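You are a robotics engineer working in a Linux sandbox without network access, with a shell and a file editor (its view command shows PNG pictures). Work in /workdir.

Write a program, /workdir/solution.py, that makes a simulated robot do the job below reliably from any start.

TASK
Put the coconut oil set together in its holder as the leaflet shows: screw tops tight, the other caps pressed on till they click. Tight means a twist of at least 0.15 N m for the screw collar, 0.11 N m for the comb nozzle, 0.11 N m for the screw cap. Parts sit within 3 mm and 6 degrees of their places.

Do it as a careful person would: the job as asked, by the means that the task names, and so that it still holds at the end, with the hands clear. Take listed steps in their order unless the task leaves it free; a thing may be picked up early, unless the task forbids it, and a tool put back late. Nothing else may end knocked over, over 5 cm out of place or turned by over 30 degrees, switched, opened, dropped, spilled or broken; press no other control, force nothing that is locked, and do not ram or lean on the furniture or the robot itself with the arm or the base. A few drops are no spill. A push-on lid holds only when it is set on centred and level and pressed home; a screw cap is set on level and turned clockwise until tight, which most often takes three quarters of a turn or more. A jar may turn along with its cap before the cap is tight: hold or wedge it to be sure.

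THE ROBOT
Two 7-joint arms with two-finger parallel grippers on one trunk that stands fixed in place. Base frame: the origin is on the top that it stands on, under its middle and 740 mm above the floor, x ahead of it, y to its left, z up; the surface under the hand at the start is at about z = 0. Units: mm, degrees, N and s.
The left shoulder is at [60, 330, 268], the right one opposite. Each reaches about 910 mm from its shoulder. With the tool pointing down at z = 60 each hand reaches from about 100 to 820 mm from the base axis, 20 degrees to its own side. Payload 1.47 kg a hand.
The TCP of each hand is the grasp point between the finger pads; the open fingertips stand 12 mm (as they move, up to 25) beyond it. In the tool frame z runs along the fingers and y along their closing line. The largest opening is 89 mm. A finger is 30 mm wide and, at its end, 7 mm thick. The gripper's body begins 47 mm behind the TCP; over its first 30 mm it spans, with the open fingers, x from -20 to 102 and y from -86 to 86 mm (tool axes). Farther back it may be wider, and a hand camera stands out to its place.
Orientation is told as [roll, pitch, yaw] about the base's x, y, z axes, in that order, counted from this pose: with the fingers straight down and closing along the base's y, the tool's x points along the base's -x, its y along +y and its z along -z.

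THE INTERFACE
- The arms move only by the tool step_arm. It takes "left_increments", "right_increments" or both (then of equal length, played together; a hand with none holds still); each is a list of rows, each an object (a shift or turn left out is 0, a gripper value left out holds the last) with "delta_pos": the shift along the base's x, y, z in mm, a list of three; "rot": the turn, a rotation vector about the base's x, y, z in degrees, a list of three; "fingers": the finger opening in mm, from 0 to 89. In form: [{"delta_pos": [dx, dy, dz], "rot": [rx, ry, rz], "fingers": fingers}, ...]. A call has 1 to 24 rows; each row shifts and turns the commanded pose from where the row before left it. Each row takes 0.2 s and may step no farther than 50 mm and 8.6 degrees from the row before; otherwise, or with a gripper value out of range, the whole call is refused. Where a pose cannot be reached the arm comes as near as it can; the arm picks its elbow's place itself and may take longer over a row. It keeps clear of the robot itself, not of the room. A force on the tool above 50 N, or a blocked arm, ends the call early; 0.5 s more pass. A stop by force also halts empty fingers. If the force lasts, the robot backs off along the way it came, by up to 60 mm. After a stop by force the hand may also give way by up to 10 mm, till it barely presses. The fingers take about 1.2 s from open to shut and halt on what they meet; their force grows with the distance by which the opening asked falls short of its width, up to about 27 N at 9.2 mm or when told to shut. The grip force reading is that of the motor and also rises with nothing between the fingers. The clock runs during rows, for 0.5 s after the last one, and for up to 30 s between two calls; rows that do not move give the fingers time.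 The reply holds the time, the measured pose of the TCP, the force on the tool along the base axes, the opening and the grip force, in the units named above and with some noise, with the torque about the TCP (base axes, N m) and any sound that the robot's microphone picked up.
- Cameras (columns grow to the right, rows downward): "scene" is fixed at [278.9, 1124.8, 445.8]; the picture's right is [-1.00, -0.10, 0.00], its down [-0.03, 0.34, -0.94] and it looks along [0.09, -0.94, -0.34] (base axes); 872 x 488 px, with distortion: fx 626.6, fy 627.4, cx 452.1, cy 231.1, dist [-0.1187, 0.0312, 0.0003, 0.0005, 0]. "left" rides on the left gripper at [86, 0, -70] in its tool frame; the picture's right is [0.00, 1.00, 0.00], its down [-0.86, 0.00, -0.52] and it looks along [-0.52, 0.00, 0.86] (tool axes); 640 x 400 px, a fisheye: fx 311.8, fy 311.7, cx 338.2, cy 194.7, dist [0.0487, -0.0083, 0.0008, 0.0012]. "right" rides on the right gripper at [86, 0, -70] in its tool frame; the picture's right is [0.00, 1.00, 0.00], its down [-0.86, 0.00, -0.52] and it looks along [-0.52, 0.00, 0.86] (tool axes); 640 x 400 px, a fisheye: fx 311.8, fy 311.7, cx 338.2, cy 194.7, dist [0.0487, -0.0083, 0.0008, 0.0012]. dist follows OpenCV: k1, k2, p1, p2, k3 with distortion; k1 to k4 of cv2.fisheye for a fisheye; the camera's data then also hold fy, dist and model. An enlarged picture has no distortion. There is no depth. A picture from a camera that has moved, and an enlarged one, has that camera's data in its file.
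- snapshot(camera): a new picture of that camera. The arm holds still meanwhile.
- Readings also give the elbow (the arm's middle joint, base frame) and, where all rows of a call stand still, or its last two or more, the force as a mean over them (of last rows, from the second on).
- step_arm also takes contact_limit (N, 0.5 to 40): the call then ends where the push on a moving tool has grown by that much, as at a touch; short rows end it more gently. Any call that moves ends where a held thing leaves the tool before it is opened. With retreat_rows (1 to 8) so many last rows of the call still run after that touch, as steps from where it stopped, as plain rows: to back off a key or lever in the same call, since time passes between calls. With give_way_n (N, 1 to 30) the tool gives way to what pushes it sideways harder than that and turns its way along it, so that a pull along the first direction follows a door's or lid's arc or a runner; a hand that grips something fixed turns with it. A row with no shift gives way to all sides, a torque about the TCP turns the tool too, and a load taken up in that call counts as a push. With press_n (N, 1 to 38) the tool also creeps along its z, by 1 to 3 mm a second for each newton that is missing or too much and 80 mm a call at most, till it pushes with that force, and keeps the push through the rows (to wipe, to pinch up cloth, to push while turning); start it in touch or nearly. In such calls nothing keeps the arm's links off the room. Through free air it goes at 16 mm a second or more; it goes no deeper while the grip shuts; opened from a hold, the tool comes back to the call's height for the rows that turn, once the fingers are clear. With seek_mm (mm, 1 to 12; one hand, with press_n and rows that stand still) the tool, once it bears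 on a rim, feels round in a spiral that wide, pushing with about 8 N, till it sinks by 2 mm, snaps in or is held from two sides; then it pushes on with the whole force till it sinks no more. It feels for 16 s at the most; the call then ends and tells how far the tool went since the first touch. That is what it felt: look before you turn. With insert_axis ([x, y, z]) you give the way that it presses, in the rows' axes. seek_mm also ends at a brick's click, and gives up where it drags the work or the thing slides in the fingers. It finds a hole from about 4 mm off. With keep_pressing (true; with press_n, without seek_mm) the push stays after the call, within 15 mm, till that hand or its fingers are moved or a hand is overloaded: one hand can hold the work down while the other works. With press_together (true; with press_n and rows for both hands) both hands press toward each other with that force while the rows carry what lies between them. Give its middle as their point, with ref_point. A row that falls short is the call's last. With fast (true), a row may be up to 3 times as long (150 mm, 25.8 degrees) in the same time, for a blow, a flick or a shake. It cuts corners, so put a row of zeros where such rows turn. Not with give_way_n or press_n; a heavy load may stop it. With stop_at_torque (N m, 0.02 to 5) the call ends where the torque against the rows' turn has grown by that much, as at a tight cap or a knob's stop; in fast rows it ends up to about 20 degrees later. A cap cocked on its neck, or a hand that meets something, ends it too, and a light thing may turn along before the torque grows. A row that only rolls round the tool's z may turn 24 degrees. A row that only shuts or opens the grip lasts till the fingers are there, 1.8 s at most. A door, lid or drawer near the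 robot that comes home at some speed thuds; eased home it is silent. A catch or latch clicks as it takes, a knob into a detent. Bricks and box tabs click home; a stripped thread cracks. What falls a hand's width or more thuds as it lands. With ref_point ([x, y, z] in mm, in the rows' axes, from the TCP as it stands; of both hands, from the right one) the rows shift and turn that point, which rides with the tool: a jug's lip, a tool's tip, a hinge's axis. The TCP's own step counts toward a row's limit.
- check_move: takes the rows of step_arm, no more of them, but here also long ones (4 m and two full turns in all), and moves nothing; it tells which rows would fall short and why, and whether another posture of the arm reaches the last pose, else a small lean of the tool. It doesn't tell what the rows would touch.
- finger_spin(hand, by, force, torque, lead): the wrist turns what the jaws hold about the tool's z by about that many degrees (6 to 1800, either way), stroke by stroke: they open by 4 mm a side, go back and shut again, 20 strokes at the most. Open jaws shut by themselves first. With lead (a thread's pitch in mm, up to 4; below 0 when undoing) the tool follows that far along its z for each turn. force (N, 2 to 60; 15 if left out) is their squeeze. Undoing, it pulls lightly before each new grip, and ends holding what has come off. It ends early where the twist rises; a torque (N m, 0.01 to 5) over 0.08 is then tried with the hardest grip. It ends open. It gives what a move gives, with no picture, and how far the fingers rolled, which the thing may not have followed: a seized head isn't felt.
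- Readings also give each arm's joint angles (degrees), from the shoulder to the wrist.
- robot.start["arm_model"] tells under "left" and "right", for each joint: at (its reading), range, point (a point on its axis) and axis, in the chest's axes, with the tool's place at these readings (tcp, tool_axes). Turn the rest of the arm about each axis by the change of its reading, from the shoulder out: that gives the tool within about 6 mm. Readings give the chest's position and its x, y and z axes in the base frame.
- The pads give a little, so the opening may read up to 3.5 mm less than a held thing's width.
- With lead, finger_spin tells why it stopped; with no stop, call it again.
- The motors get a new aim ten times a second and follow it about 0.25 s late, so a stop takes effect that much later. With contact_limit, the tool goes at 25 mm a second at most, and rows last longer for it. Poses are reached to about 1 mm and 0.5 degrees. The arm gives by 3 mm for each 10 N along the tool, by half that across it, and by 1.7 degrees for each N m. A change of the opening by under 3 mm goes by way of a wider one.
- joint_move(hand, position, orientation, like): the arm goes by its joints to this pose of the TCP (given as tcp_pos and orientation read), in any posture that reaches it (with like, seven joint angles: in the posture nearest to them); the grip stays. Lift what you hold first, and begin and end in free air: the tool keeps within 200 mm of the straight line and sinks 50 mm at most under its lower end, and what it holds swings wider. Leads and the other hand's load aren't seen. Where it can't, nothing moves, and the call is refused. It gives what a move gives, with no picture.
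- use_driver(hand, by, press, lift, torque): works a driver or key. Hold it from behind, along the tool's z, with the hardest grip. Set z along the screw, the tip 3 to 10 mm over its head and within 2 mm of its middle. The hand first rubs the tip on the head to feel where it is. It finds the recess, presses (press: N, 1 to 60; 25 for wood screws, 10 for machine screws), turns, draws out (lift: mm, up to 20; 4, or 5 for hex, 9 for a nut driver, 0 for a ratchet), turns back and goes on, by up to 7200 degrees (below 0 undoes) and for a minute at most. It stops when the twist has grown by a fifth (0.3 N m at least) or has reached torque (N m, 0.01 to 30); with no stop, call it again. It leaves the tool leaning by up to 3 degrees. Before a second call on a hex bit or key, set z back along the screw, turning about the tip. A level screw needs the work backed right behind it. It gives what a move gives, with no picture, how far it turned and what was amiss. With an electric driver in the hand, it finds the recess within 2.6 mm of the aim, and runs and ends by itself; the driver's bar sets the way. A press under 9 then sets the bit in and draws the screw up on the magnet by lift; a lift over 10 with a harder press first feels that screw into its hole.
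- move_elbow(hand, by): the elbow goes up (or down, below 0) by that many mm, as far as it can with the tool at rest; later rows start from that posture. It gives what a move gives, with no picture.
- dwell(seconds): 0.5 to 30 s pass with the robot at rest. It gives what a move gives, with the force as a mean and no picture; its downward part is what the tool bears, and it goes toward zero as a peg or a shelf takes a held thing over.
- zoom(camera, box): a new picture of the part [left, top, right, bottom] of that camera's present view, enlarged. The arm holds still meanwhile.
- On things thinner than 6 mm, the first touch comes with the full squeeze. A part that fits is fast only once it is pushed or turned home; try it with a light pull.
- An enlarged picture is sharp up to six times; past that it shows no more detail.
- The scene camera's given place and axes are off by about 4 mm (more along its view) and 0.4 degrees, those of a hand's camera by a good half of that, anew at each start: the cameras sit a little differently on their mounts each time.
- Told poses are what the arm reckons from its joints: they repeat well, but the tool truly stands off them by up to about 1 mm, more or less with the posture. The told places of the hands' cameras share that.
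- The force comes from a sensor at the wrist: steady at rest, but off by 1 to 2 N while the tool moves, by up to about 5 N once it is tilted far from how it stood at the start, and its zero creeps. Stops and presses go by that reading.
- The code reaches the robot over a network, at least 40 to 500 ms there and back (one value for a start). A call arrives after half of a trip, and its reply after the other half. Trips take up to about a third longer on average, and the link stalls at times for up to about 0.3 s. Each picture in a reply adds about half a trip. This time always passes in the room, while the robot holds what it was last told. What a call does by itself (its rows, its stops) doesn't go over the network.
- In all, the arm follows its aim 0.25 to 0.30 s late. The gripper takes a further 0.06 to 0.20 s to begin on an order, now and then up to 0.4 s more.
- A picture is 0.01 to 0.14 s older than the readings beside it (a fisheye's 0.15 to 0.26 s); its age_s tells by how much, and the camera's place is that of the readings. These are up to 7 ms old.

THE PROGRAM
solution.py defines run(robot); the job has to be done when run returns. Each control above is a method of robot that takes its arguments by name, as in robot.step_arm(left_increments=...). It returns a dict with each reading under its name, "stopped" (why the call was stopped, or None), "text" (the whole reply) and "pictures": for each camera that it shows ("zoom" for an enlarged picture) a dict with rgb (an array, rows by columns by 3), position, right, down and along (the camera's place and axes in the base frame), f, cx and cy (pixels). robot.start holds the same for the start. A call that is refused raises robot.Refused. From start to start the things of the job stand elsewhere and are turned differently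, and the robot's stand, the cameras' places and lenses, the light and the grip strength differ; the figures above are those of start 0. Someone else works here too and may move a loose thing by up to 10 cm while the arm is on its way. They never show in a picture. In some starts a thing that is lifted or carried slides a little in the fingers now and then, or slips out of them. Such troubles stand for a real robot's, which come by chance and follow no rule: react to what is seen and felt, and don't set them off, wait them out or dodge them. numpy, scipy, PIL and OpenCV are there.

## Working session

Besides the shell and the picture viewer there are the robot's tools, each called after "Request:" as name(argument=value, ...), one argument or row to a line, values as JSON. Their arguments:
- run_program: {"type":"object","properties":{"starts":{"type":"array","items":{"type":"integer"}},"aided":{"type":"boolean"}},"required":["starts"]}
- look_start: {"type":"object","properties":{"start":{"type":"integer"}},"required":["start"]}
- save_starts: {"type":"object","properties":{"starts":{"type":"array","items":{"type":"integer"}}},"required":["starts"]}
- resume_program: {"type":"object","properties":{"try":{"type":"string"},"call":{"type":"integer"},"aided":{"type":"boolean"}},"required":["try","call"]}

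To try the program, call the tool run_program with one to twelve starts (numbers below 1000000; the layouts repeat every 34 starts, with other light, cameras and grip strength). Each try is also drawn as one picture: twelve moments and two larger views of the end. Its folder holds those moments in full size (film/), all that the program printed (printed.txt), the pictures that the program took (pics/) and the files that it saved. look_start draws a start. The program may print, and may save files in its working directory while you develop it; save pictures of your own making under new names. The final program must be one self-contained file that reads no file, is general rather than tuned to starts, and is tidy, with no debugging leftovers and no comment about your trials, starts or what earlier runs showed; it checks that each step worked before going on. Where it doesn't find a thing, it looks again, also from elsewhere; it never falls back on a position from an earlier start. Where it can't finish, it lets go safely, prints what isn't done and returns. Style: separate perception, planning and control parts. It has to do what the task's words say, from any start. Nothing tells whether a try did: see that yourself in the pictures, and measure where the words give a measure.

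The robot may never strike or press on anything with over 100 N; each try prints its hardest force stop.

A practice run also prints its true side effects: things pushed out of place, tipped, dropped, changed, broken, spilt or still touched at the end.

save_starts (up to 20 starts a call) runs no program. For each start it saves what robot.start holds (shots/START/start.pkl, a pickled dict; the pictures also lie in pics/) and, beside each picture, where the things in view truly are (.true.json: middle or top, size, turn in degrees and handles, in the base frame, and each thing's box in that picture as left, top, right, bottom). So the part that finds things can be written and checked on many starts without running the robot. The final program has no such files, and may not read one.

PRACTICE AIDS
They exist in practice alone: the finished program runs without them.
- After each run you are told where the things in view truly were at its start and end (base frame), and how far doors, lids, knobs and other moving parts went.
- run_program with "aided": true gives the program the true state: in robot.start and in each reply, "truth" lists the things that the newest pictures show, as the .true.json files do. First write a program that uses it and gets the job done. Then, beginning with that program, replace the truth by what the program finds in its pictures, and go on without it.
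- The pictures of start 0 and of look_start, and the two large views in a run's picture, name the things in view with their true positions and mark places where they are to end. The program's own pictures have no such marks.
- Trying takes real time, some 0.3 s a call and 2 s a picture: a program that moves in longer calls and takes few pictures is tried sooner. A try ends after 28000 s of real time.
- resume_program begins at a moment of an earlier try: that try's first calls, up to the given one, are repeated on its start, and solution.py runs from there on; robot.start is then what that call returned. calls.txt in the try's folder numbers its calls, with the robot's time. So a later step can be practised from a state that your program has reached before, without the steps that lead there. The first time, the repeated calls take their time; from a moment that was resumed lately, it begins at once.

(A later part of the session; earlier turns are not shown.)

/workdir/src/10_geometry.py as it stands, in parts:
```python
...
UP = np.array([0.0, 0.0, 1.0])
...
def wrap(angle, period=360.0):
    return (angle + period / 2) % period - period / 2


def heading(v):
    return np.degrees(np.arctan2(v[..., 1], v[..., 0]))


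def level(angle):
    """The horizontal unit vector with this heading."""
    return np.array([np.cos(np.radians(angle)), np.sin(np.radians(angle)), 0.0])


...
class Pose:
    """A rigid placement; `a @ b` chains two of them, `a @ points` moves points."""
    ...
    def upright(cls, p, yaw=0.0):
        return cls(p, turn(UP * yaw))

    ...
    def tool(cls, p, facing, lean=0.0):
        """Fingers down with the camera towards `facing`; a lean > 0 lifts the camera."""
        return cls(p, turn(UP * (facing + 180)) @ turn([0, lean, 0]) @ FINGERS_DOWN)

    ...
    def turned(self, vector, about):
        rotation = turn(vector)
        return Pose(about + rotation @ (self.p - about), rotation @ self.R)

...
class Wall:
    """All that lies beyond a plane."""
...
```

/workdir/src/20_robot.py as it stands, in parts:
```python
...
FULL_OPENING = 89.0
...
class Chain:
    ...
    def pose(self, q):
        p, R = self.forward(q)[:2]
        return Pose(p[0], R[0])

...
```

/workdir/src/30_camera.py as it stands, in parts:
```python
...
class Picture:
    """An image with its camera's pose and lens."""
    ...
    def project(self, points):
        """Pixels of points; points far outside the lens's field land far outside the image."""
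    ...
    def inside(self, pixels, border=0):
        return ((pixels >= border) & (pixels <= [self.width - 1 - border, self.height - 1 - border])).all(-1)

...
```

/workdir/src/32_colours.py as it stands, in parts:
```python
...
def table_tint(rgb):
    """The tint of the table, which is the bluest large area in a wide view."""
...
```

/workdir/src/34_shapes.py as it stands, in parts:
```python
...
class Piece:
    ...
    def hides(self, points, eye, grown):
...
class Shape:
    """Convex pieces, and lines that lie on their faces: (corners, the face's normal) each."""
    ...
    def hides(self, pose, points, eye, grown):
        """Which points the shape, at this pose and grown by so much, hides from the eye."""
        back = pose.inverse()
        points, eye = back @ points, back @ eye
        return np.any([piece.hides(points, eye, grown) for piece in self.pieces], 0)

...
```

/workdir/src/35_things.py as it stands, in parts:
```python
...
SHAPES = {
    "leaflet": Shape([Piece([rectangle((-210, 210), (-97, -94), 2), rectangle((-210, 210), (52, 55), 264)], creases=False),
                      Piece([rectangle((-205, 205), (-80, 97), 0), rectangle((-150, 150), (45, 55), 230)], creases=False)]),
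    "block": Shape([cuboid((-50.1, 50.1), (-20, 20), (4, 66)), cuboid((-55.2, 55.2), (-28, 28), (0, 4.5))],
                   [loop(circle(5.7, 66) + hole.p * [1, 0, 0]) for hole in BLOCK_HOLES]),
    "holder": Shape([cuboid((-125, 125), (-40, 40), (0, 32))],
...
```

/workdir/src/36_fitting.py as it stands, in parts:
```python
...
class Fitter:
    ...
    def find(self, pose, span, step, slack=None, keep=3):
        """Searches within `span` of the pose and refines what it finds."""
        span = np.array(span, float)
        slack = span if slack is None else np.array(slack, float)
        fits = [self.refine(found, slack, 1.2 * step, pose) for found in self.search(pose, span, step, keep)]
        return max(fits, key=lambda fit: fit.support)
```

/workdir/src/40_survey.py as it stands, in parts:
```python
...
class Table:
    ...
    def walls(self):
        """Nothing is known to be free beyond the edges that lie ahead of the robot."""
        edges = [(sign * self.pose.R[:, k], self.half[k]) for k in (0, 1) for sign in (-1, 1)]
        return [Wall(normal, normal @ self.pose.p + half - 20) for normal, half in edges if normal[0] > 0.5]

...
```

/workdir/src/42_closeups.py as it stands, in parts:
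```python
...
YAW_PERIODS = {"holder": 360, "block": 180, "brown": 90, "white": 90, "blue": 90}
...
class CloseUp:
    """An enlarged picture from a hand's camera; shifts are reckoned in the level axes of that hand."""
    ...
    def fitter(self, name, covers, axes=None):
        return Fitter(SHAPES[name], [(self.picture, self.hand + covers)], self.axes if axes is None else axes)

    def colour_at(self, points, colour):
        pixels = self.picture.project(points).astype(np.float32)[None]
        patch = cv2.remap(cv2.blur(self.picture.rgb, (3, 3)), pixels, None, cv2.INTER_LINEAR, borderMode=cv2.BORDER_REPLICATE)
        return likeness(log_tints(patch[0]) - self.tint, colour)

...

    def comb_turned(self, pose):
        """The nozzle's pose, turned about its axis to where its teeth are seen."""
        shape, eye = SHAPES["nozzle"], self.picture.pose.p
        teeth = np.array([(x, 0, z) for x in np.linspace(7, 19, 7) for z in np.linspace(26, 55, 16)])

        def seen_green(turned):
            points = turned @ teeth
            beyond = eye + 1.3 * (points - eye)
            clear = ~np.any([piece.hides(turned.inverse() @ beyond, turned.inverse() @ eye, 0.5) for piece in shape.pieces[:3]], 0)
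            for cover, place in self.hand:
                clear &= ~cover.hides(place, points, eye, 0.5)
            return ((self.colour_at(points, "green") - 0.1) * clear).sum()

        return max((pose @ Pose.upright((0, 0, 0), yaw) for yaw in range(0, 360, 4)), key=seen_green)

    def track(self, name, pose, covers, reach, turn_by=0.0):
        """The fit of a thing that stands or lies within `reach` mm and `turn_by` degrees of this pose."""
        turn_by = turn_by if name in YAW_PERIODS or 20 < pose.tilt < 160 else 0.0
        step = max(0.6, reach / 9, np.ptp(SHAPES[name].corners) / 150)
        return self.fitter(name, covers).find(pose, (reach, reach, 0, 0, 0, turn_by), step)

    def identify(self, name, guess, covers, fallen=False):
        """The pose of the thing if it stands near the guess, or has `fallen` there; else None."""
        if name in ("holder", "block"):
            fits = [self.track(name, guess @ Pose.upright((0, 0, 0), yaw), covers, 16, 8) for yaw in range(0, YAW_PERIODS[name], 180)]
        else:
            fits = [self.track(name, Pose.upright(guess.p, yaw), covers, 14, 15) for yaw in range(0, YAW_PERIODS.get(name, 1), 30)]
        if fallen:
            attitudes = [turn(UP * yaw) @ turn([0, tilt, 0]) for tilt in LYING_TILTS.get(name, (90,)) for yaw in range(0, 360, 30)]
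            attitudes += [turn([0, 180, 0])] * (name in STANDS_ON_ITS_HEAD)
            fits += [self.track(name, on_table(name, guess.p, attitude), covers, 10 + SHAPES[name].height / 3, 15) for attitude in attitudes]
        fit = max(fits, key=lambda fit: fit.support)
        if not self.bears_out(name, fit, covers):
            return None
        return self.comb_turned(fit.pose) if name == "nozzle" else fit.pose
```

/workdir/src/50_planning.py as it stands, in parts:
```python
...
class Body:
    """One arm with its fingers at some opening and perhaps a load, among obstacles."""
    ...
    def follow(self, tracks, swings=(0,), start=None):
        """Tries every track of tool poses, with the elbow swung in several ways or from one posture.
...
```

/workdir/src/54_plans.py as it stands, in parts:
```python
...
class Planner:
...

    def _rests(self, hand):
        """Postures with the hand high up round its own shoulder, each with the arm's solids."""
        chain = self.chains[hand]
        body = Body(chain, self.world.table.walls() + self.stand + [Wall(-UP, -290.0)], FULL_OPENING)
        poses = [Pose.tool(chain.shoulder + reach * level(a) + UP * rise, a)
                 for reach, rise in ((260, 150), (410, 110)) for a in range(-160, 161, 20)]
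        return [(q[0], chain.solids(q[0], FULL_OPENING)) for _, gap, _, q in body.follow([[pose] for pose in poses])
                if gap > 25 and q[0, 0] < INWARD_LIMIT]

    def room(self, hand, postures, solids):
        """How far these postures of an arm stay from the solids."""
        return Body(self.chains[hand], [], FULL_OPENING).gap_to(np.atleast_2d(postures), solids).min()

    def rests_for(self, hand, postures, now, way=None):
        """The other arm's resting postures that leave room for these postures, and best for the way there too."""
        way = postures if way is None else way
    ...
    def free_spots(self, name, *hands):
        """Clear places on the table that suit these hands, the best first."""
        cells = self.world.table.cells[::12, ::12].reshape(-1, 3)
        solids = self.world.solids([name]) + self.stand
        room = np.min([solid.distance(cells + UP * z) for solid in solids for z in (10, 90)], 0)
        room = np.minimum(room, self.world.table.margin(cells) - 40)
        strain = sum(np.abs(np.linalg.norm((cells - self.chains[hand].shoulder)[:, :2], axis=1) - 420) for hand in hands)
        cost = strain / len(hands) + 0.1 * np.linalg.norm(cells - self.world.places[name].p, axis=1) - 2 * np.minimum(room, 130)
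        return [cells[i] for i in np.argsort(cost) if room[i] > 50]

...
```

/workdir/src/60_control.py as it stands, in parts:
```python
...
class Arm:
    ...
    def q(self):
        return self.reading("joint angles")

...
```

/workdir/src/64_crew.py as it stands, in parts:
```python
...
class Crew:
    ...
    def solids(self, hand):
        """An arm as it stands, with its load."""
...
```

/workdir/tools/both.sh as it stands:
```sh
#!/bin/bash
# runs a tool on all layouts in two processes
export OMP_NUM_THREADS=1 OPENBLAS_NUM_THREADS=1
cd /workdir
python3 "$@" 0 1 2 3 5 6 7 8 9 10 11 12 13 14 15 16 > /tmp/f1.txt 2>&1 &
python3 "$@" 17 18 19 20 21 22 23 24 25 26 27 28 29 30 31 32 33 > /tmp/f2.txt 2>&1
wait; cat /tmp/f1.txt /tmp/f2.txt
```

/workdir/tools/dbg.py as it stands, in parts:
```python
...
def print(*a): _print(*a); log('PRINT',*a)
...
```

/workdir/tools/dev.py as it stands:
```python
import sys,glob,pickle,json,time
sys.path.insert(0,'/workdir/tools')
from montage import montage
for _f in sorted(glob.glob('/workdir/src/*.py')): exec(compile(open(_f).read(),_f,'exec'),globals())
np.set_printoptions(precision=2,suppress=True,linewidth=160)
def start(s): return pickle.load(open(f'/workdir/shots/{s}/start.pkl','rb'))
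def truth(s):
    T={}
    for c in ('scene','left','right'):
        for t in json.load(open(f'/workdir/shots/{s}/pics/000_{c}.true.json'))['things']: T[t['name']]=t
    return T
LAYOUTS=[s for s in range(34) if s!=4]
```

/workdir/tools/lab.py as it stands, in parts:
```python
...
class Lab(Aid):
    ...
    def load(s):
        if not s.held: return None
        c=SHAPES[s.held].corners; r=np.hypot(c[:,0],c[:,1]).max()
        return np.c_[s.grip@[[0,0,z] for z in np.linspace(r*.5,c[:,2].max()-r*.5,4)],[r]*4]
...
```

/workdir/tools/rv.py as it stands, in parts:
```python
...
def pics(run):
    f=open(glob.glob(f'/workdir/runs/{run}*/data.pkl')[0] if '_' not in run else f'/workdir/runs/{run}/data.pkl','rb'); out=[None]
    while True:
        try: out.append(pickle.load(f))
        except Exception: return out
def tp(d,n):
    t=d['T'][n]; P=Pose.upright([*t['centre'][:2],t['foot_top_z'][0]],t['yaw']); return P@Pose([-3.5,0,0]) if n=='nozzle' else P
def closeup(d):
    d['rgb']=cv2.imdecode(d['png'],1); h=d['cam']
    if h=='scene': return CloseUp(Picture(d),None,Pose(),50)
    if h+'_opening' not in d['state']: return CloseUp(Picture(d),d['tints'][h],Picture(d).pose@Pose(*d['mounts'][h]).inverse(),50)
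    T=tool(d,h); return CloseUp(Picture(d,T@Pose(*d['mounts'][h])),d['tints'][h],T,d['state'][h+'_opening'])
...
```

View /workdir/view/a.png

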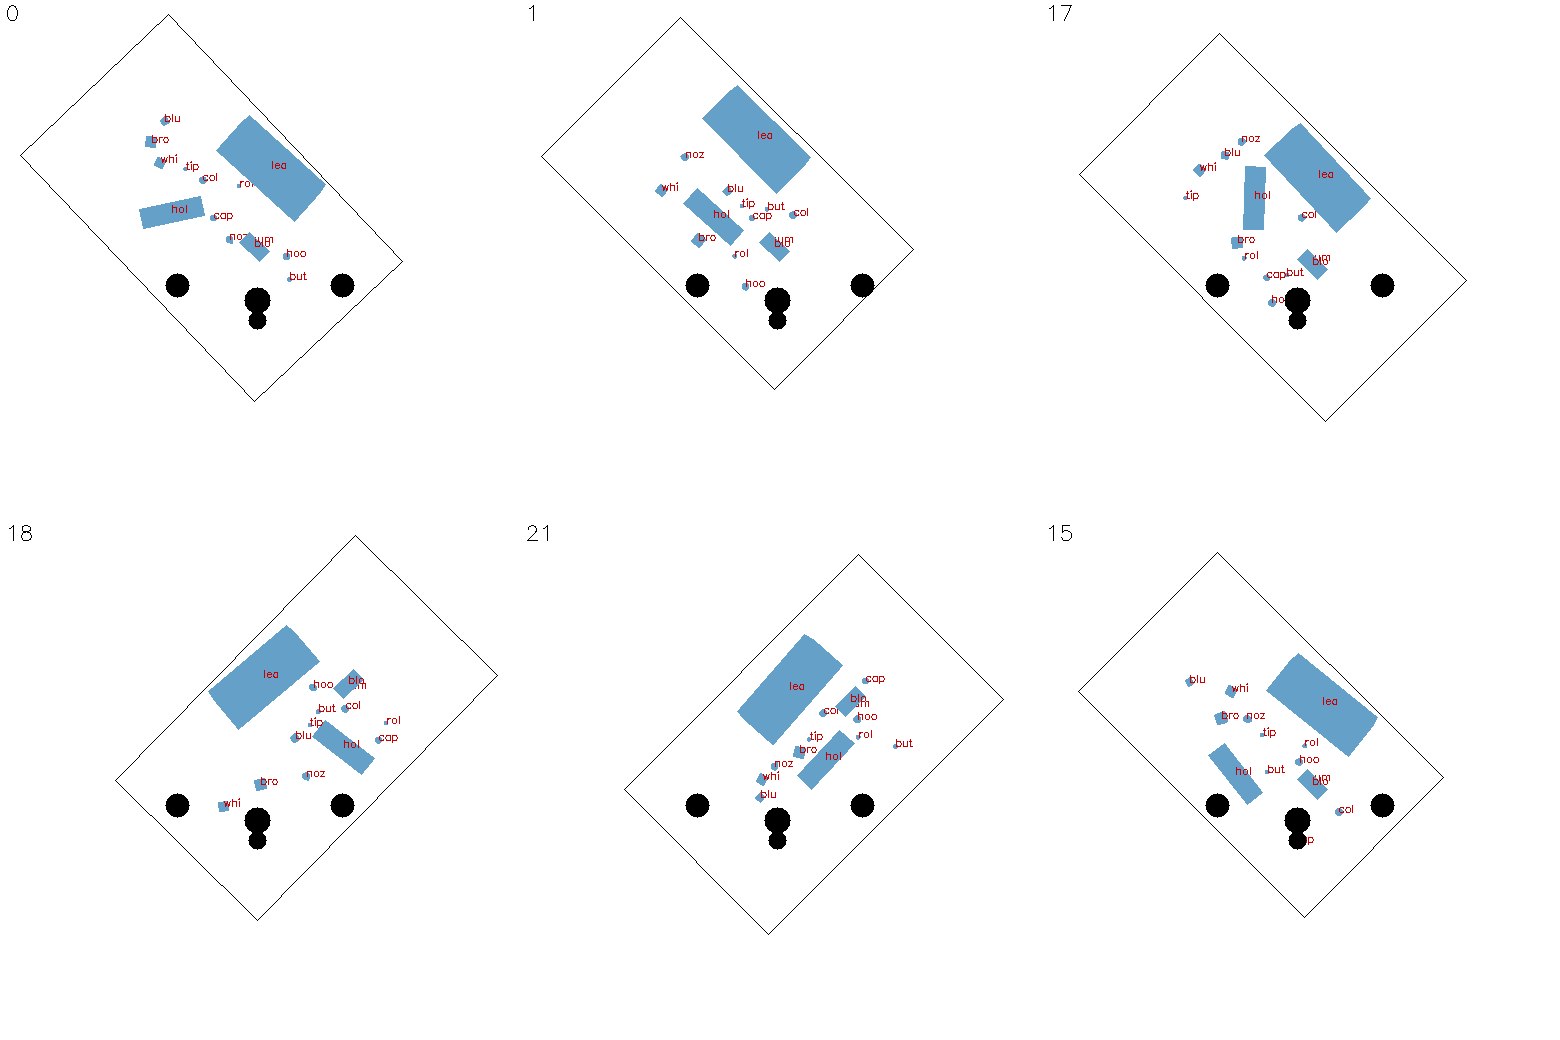

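```bash
cd /workdir && python3 - <<'E'
p='src/54_plans.py'; s=open(p).read()
a=s.index("    def _rests"); b=s.index("    def room")
s=s[:a]+'''    def _rests(self, hand):
        """Postures with the hand high up round its own shoulder, each with the arm's solids."""
        chain, rests = self.chains[hand], []
        body = Body(chain, self.world.table.walls() + self.stand + [Wall(-UP, -290.0)], FULL_OPENING)
        for azimuth in range(int(INWARD_LIMIT), -150, -20):
            a = chain.sense * azimuth
            found = body.follow([[Pose.tool(chain.shoulder + reach * level(a) + UP * rise, a)]
                                 for reach, rise in ((230, 170), (410, 110))])
            found = [q[0] for _, gap, _, q in found if gap > 25]
            if rests and not found:
                break
            rests += found
        return [(q, chain.solids(q, FULL_OPENING)) for q in rests]

'''+s[b:]
s=s.replace("""        strain = sum(np.abs(np.linalg.norm((cells - self.chains[hand].shoulder)[:, :2], axis=1) - 420) for hand in hands)
""","""        offsets = [(cells - self.chains[hand].shoulder)[:, :2] for hand in hands]
        strain = sum(np.abs(np.linalg.norm(v, axis=1) - 420) + 10 * np.maximum(np.abs(heading(v)) - INWARD_LIMIT, 0) for v in offsets)
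""")
open(p,'w').write(s)
E
timeout 570 tools/both.sh tools/fake.py || cat /tmp/f1.txt /tmp/f2.txt
```

```text
0 moves 34 12s
1 moves 50 17s
2 moves 35 13s
3 moves 37 15s
5 moves 43 18s
6 moves 45 14s
7 moves 52 19s
8 moves 32 13s
9 moves 36 12s
10 roller-pick-l:7/2s moves 45 16s
11 moves 50 13s
12 moves 36 11s
13 moves 51 15s
14 moves 27 8s
15 cap-put-l:9/7s collar-pick-l:7/3s moves 80 29s
16 moves 51 15s
17 moves 49 17s
18 white-pick-r:4/3s moves 38 14s
19 moves 42 15s
20 moves 32 11s
21 moves 43 15s
22 moves 76 23s
23 moves 45 16s
24 moves 32 12s
25 cap NOLEG button-put-l:5/6s moves 49 22s
26 moves 42 11s
27 button-pick-l:7/2s hood-pick-l:7/3s moves 81 28s
28 blue-put-l:4/10s moves 39 22s
29 moves 45 14s
30 moves 53 17s
31 moves 28 10s
32 moves 43 11s
33 moves 54 15s
```

```bash
cd /workdir; grep -h -B1 "bears nozzle" runs/022_start*/log.txt | cut -c1-200; cat tools/side.py | head -30; ls runs | tail -8; ls runs/020_start0 runs/021_start0
```

```text
12 0s zoom r look<_close_up<_examine pic10
   bears nozzle identify<_examine<search False sup 0.39/253 col 0.00 tilt 0 at[479.2 230.7   0. ] true[237.2 108.9   0. ] 149.0
--
23 0s zoom r look<_close_up<_examine pic20
   bears nozzle identify<_examine<search False sup 0.44/233 col 0.90 tilt 0 at[242.1 123.2   0. ] true[0.1 1.4 0. ] 149.0
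--
29 0s zoom l look<_close_up<_examine pic25
   bears nozzle identify<_examine<search True sup 0.56/226 col 0.86 tilt 0 at[241.2 119.9   0. ] true[-0.8 -1.9  0. ] 149.0
--
32 0s zoom l look<_close_up<_examine pic28
   bears nozzle identify<_examine<search True sup 0.54/242 col 0.97 tilt 0 at[326.9 444.6   0. ] true[ 0.8 -0.3  0. ] 58.0
import sys; sys.path.insert(0,'/workdir/tools')
from dev import *
def rect(pic,O,U,V,ur,vr,sc,grid=5,gamma=.7):
    us=np.arange(ur[0],ur[1],1/sc); vs=np.arange(vr[1],vr[0],-1/sc)
    uu,vv=np.meshgrid(us,vs); uv=pic.project(O+uu[...,None]*U+vv[...,None]*V).astype(np.float32)
    im=cv2.remap(pic.rgb[:,:,::-1].copy(),uv[...,0],uv[...,1],cv2.INTER_CUBIC); im=(255*(im/255.)**gamma).astype(np.uint8); o=im.copy()
    for u in range(int(np.ceil(ur[0]/grid))*grid,int(ur[1])+1,grid):
        x=int(round((u-ur[0])*sc)); cv2.line(o,(x,0),(x,o.shape[0]),(0,0,255) if u==0 else (255,0,255),1); cv2.putText(im,str(u),(x-6,im.shape[0]-3),0,.33,(0,0,0),1)
    for v in range(int(np.ceil(vr[0]/grid))*grid,int(vr[1])+1,grid):
        y=int(round((vr[1]-v)*sc)); cv2.line(o,(0,y),(o.shape[1],y),(0,0,255) if v==0 else (255,0,255),1); cv2.putText(im,str(v),(1,y+4),0,.33,(0,0,0),1)
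    return cv2.addWeighted(im,.72,o,.28,0)
def tool(d,h='left'): return Pose.from_reading(d['state'][h+'_tcp_pos'],d['state'][h+'_orientation'])
def load(*runs):
    D={}
    for r in runs:
        for d in pickle.load(open(f'/workdir/runs/{r}/data.pkl','rb')): D[d['tag']]=d
    return D
def draw(pic,items,covers=(),sc=1,gamma=.75,count=500):
    im=(255*(pic.rgb[:,:,::-1]/255.)**gamma).astype(np.uint8)
    if sc!=1: im=cv2.resize(im,None,fx=sc,fy=sc,interpolation=cv2.INTER_CUBIC)
    im=np.ascontiguousarray(im)
    for k,(shape,pose) in enumerate(items):
        P,_=shape.outline(pose,pic,covers,count)
        for u,v in (pic.project(pose@P)+.5)*sc-.5: cv2.circle(im,(int(u*16),int(v*16)),14,[(255,0,255),(0,255,255),(0,0,255)][k%3],-1,cv2.LINE_AA,4)
    return im
016_start0
017_start0
018_start0
019_start0
020_start0
021_start0
022_start0
022_start3
runs/020_start0:
calls.txt
data.pkl
film
film.png
log.txt
mark_cap.pkl
mark_collar.pkl
mark_collaron.pkl
mark_nozzle.pkl
mark_nozzleon.pkl
pics
printed.txt
solution.py

runs/021_start0:
calls.txt
data.pkl
film
film.png
log.txt
mark_button.pkl
mark_hood.pkl
mark_tip.pkl
pics
printed.txt
solution.py
```

```bash
cd /workdir && rm -f view/a.png; S=0.6 C=3 python3 tools/rv.py 022_start0 20 25 022_start3 28
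```

```text
(no output)
```

View /workdir/view/a.png

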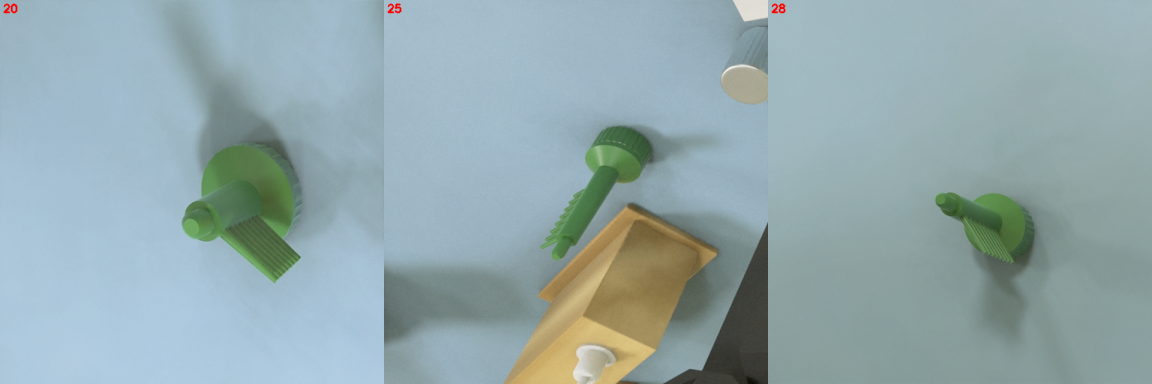

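```bash
cd /workdir && python3 - <<'E'
p='src/42_closeups.py'; s=open(p).read()
a=s.index("    def comb_turned"); b=s.index("    def identify")
s=s[:a]+'''    def comb_turned(self, pose):
        """The nozzle's pose, turned about its axis to where its teeth are seen: against the ground, or as stripes."""
        picture, eye = self.picture, self.picture.pose.p
        stem = Shape(SHAPES["nozzle"].pieces[:3])
        teeth = np.array([(x, 0, z) for x in np.linspace(6.5, 22, 9) for z in np.linspace(26, 55, 16)])
        stripes = np.array([cv2.dilate(edges, np.ones((5, 5))) for edges in picture.directed_edges])

        def evidence(turned):
            points = turned @ teeth
            pixels = picture.project(points)
            along, upward = (picture.project(points + axis) - pixels for axis in (turned.R[:, 0], turned.R[:, 2]))
            area = np.abs(along[:, 0] * upward[:, 1] - along[:, 1] * upward[:, 0]) / np.square(along).sum(1).max() + 0.1
            seen = picture.inside(pixels) & ~np.any([shape.hides(place, points, eye, 0.3) for shape, place in self.hand + [(stem, pose)]], 0)
            column, row = np.round(pixels * seen[:, None]).astype(int).T
            striped = stripes[np.round(heading(along) / 22.5 + 4).astype(int) % 8, row, column]
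            free = ~stem.hides(pose, eye + 1.5 * (points - eye), eye, 0.5)
            cue = self.colour_at(points, "green") * np.where(free, 0.6 + 0.4 * striped, striped) - 0.3
            return (seen * np.sqrt(area) * cue * np.linalg.norm(along, axis=1) * np.where(teeth[:, 0] < 21, 1, -1)).sum()

        return max((pose @ Pose.upright((0, 0, 0), yaw) for yaw in range(0, 360, 4)), key=evidence)

    def track(self, name, pose, covers, reach, turn_by=0.0):
        """The fit of a thing that stands or lies within `reach` mm and `turn_by` degrees of this pose."""
        turn_by = turn_by if name in YAW_PERIODS or 20 < pose.tilt < 160 else 0.0
        step = max(0.6, reach / 9, np.ptp(SHAPES[name].corners) / 150)
        return self.fitter(name, covers).find(pose, (reach, reach, 0, 0, 0, turn_by), step)

'''+s[b:]
open(p,'w').write(s)
E
cat > tools/noz.py <<'E'
from rv import *
def one(v,P,tag):
    t=time.time(); f=v.track('nozzle',Pose(P.p),[],4); c=v.comb_turned(f.pose); g=v.track('nozzle',c,[],2)
    print(tag,round(wrap(c.yaw-P.yaw)),f'sup {f.support:.2f} {g.support:.2f}',(g.pose.p-P.p)[:2],f'{time.time()-t:.1f}s')
for run,ks in (('022_start0',(20,25)),('022_start3',(28,))):
    D=pics(run)
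    for k in ks: one(closeup(D[k]),tp(D[k],'nozzle'),run+str(k))
for run in sorted(glob.glob('runs/01[5-9]*')+glob.glob('runs/02[01]*')):
    try: D=pickle.load(open(run+'/data.pkl','rb'))
    except Exception: continue
    for d in D:
        if 'nozzle hover' in d['tag'] and 'mount' in d:
            T=tool(d); one(CloseUp(Picture(d,T@Pose(*d['mount'])),table_tint(start(0)['pictures']['left']['rgb']),T,d['state']['left_opening']),Pose(*d['P']['nozzle']),run)
E
python3 tools/noz.py
```

```text
022_start020 -3 sup 0.43 0.59 [1.48 1.3 ] 0.4s
022_start025 -3 sup 0.48 0.56 [0.05 0.41] 0.4s
022_start328 2 sup 0.49 0.59 [-1.88 -0.98] 0.4s
runs/020_start0 -3 sup 0.70 0.81 [-0.4   0.09] 0.4s
```

```bash
cd /workdir && grep -h -E "stroke|tighten|ease|regrip|bear|down|miss \[|mark" runs/01[89]_start0/log.txt runs/02[01]_start0/log.txt | sed -E 's/ o \[[^]]*\]//; s/ +/ /g' | cut -c1-170 | head -90; grep -h "stopped\|STOP\|stop" runs/020_start0/calls.txt | head -5
```

```text
 miss [-0.34 -0.29 3.85]
 112 down: miss [-0.09 -0.08 -5.55] F [0.0, -0.4, -0.8] M [0.05, 0.03, 0.01] w 14.5 26.5 {'heard': 'snap'} row 7 (left hand): the force on the tool changed by as much as 
 113 push 5: miss [-0.67 -0.32 -5.95] F [0.5, -0.1, 0.8] M [0.05, -0.01, 0.01] w 14.5 27.2 
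 114 push 10: miss [-1.26 0.11 -5.75] F [1.9, -1.1, 3.3] M [0.01, -0.05, 0.03] w 14.5 27.3 
 115 push 15: miss [-1.28 0.26 -5.75] F [1.8, -1.0, 5.2] M [0.05, -0.01, 0.03] w 14.5 27.3 
 116 push 20: miss [-1.48 0.19 -5.75] F [3.6, -0.8, 7.6] M [-0.02, -0.12, 0.01] w 14.5 26.8 
 117 push 25: miss [-1.62 0.24 -5.75] F [4.4, -0.1, 9.0] M [0.0, -0.12, 0.01] w 14.5 26.6 
 118 push 30: miss [-1.77 0.34 -5.75] F [4.6, 0.5, 12.4] M [0.06, -0.13, 0.02] w 14.5 26.5 
 119 relax: miss [-1. -0.47 -5.15] F [0.1, -0.3, -0.9] M [0.09, 0.04, 0.0] w 14.5 26.7 
== mark roller call 122
 miss [0.18 0.2 3.46]
 136 down: miss [-0.32 0.2 -5.44] F [0.2, -0.5, 0.3] M [0.11, 0.07, 0.0] w 22.3 27.0 row 6 (left hand): the force on the tool changed by as much as was asked; the c
 137 push 5: miss [-0.66 0.12 -5.44] F [1.3, -0.1, 1.8] M [0.12, 0.01, -0.01] w 22.3 26.8 
 138 push 10: miss [-0.73 -0.01 -5.54] F [2.3, 0.1, 5.5] M [0.21, -0.04, -0.01] w 22.3 26.8 
 139 relax: miss [-0.54 0.05 -5.44] F [-0.5, -0.9, 1.0] M [0.1, 0.07, 0.01] w 22.3 27.2 
== mark capon call 139
 140 turn 0: miss [-0.62 0.29 -5.64] F [-1.3, -0.5, 2.4] M [0.06, 0.09, 0.03] w 22.3 27.1 
 141 turn 1: miss [-0.87 0.35 -5.94] F [-0.8, -0.1, 2.7] M [0.15, 0.08, 0.02] w 22.3 27.1 
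 142 turn 2: miss [-0.85 0.41 -6.14] F [-0.7, 0.2, 3.0] M [0.07, 0.08, 0.03] w 22.3 26.9 
 143 turn 3: miss [-0.87 0.44 -6.34] F [-0.6, 1.7, 3.1] M [0.17, 0.09, 0.03] w 22.3 26.4 
 144 turn 4: miss [-0.89 0.48 -6.64] F [-0.6, 1.3, 2.9] M [0.16, 0.03, 0.02] w 22.3 27.2 
 145 turn 5: miss [-0.8 0.19 -6.94] F [-0.5, 2.5, 3.4] M [0.25, 0.09, 0.03] w 22.3 26.9 
 146 turn 6: miss [-0.61 0.14 -7.24] F [-0.7, 2.6, 3.5] M [0.26, 0.05, 0.03] w 22.3 27.1 
 147 turn 7: miss [-0.89 0.46 -7.54] F [-0.3, 1.2, 2.9] M [0.13, 0.08, 0.03] w 22.3 27.0 
== mark turned call 147
 151 regrip: miss [-1.04 0.21 -8.44] F [0.34, -0.63, -0.03] M [0.07, 0.05, 0.01] w 22.3 26.9 
 179 regrip: miss [ -0.69 0.3 -10.74] F [-0.04, -0.35, -0.43] M [0.07, 0.05, 0.02] w 22.3 27.1 
== mark cap call 207
 miss [-0.39 -0.54 3.6 ]
 219 down: miss [-0.04 0.24 1.01] F [0.2, -0.3, 0.1] M [0.03, 0.0, 0.01] w 26.0 27.0 row 4 (left hand): the force on the tool changed by as much as was asked; the c
== mark collaron call 219
 220 bear: miss [-0.01 0.43 1.01] F [0.1, -1.1, 3.7] M [0.02, 0.0, 0.01] w 26.0 26.8 
 221 stroke 249: miss [0.36 1.4 0.81] F [0.0, -0.6, 7.7] M [0.09, 0.0, 0.03] w 26.0 26.2 
 225 regrip: miss [0.66 0.74 0.41] F [-0.03, -0.17, -0.2] M [0.01, 0.01, 0.01] w 26.0 27.6 
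 226 stroke 488: miss [-0.09 1.33 -1.39] F [-0.1, -0.4, -0.3] M [-0.01, 0.02, 0.01] w 26.0 27.3 
 230 regrip: miss [-0.11 0.31 -1.19] F [-0.14, -0.59, 0.18] M [0.02, -0.01, 0.0] w 26.5 26.9 
 231 stroke 727: miss [-0.15 0.7 -3.29] F [-0.3, -0.5, 0.0] M [0.03, -0.04, 0.01] w 26.5 26.7 
 235 regrip: miss [-0.06 0.2 -2.79] F [-0.21, -0.49, 0.25] M [0.03, -0.01, 0.01] w 26.9 26.8 
 236 stroke 966: miss [-0.45 0.73 -5.3 ] F [0.0, -0.3, 0.7] M [0.04, -0.03, -0.02] w 26.9 26.9 
 240 regrip: miss [-0.56 0.34 -5. ] F [-0.01, -0.33, 0.02] M [0.02, 0.01, 0.01] w 26.9 27.0 
 241 stroke 1150: miss [-1.38 0.12 -6.7 ] F [-1.1, 0.6, 0.7] M [0.06, 0.08, -0.01] w 26.0 26.5 row 10 (left hand): the torque grew by the amount asked; the commanded pose
 242 tighten: miss [-1.22 0.19 -6.8 ] F [-0.8, -0.3, 0.2] M [0.05, -0.03, 0.04] w 26.0 26.7 
 243 tighten: miss [-1.29 0.21 -6.8 ] F [-0.6, 0.2, 0.0] M [0.03, -0.03, 0.11] w 26.0 27.1 
 244 tighten: miss [-1.37 0.43 -6.9 ] F [-0.2, 0.1, 0.1] M [0.06, 0.01, 0.16] w 26.0 26.8 
 245 tighten: miss [-1.06 0.1 -6.9 ] F [0.1, -0.2, 0.3] M [0.0, -0.02, 0.32] w 26.5 26.9 
 246 ease: miss [-1.14 0.05 -6.9 ] F [-0.1, -0.7, 0.1] M [0.04, 0.0, -0.01] w 26.5 26.9 
== mark collar call 249
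 miss [-0.06 0.02 3.56]
 261 down: miss [-0.42 0.25 -4.64] F [-0.2, -0.5, 0.3] M [0.07, 0.0, 0.01] w 26.9 26.5 row 6 (left hand): the force on the tool changed by as much as was asked; the c
== mark nozzleon call 261
 262 bear: miss [-0.42 0.15 -4.64] F [-0.3, -0.4, 3.5] M [0.05, 0.06, 0.01] w 26.9 27.1 
 263 stroke 162: miss [-0.14 0.3 -6.14] F [-1.9, 0.7, 4.9] M [0.14, 0.13, 0.03] w 26.9 27.0 
 267 regrip: miss [ 0.13 -0.17 -6.64] F [-0.27, -0.38, 0.4] M [0.06, -0.03, 0.01] w 26.9 26.8 
 268 stroke 324: miss [-0.16 -0.43 -7.94] F [-2.6, -0.2, 0.6] M [0.03, 0.24, 0.04] w 26.9 27.0 
 272 regrip: miss [ 0.43 -0.82 -7.94] F [0.01, -0.54, 0.13] M [0.1, 0.0, 0.01] w 26.9 27.4 
 273 stroke 485: miss [-0.29 -0.31 -9.04] F [-0.9, -0.1, 0.2] M [0.03, 0.15, 0.01] w 26.9 26.7 
 277 regrip: miss [ 0.32 -1.42 -9.04] F [0.26, -0.41, -0.22] M [0.05, 0.02, 0.01] w 26.9 27.2 
 278 stroke 636: miss [ 0.38 -0.54 -9.94] F [-0.6, 0.0, 0.8] M [0.1, 0.0, -0.11] w 26.9 26.9 row 8 (left hand): the torque grew by the amount asked; the commanded pose is
 279 tighten: miss [ 0.28 -0.41 -9.94] F [-0.4, -0.4, 0.1] M [0.05, 0.03, 0.14] w 26.9 26.9 
 280 tighten: miss [ 0.3 -0.21 -10.04] F [-0.3, 0.1, 0.0] M [0.04, 0.02, 0.18] w 26.9 26.8 
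 281 tighten: miss [ 0.17 -0.12 -10.14] F [-0.3, -0.4, -0.1] M [0.08, -0.01, 0.18] w 26.5 26.7 
 282 tighten: miss [ 0.2 0.04 -10.14] F [-0.7, -0.2, -0.1] M [0.06, -0.04, 0.18] w 26.9 26.9 
 283 tighten: miss [ 0.17 0.18 -10.24] F [-0.5, 0.0, -0.1] M [0.05, 0.0, 0.18] w 26.9 27.3 
 284 tighten: miss [ 0.13 -0.62 -10.44] F [-0.9, 1.0, 0.0] M [0.08, -0.05, 0.31] w 26.9 26.7 
 285 ease: miss [ 0.48 -0.72 -10.44] F [-1.1, -0.8, 0.1] M [0.09, 0.03, 0.02] w 26.9 27.3 
== mark nozzle call 288
 miss [0.09 0.37 3.76]
 301 down: miss [ 0.34 0.28 -9.84] F [-0.4, -0.4, 0.3] M [0.04, -0.04, 0.0] w 12.9 27.2 row 9 (left hand): the force on the tool changed by as much as was asked; the c
 302 push 3: miss [ 0.09 0.19 -10.04] F [-0.6, -0.8, 3.3] M [0.1, -0.02, 0.0] w 12.9 27.0 
 303 push 6: miss [ 0.29 0.17 -10.14] F [-1.1, -0.6, 7.3] M [0.07, -0.02, 0.01] w 12.9 26.8 
 304 push 9: miss [ -0.16 0.08 -10.34] F [-1.0, -0.8, 8.6] M [0.09, -0.01, 0.0] w 12.9 26.2 
 305 push 12: miss [ -0.86 0.18 -11.34] F [-0.7, -1.0, 10.6] M [0.13, -0.06, 0.01] w 12.9 26.9 {'heard': 'snap'} 
 306 push 16: miss [ 0.03 -0.09 -11.34] F [-2.2, -0.9, 17.8] M [0.1, 0.02, 0.01] w 12.9 26.7 
 307 push 20: miss [ -0.66 -0.32 -12.84] F [-0.9, -0.4, 17.7] M [0.08, -0.03, 0.01] w 12.9 27.0 
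 308 relax: miss [ -0.77 -0.2 -13.34] F [-0.7, -0.7, 0.6] M [0.11, -0.08, 0.02] w 12.9 27.0 
== mark tip call 311
 miss [-0.21 -0.09 3.61]
 325 down: miss [ 0.62 0.05 -6.4 ] F [-0.7, -1.0, 1.1] M [0.08, -0.06, 0.01] w 16.1 27.0 row 8 (left hand): the force on the tool changed by as much as was asked; the c
 326 push 3: miss [ 0.05 -0.01 -7. ] F [-0.8, -1.6, 3.9] M [0.08, -0.02, 0.01] w 16.1 26.9 
 327 push 6: miss [ 0.11 0.17 -7.29] F [-1.1, -2.5, 7.5] M [0.08, -0.01, 0.02] w 16.1 26.9 
 328 push 9: miss [-0.33 -0.11 -7.88] F [-0.3, -2.1, 8.2] M [0.11, -0.06, 0.01] w 16.1 26.9 {'heard': 'snap'} 
 329 push 12: miss [-0.3 -0.37 -7.89] F [-0.8, -1.8, 13.2] M [0.16, 0.01, 0.01] w 16.1 27.5 
 330 push 16: miss [-0.23 -0.36 -7.99] F [-0.9, -2.0, 16.8] M [0.14, 0.02, 0.01] w 16.1 27.0 
 331 push 20: miss [-0.25 -0.26 -8.69] F [-0.1, -2.7, 19.4] M [0.12, -0.01, 0.03] w 16.1 27.3 
 332 relax: miss [-0.18 -0.3 -8.59] F [-1.0, -1.5, 2.8] M [0.13, -0.03, 0.01] w 16.1 26.7 
== mark button call 335
 miss [-0.12 0.06 4.33]
 351 down: miss [ 0.19 0.13 -4.37] F [-0.5, -0.8, 0.9] M [0.11, 0.01, 0.01] w 26.5 26.7 row 6 (left hand): the force on the tool changed by as much as was asked; the c
 352 push 3: miss [ 0.04 0.13 -4.57] F [-0.2, -1.1, 3.9] M [0.08, -0.01, 0.01] w 26.5 26.7 
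 353 push 6: miss [ 0.24 0.07 -4.56] F [-0.6, 0.3, 5.9] M [0.14, 0.04, 0.01] w 26.5 27.1 
```

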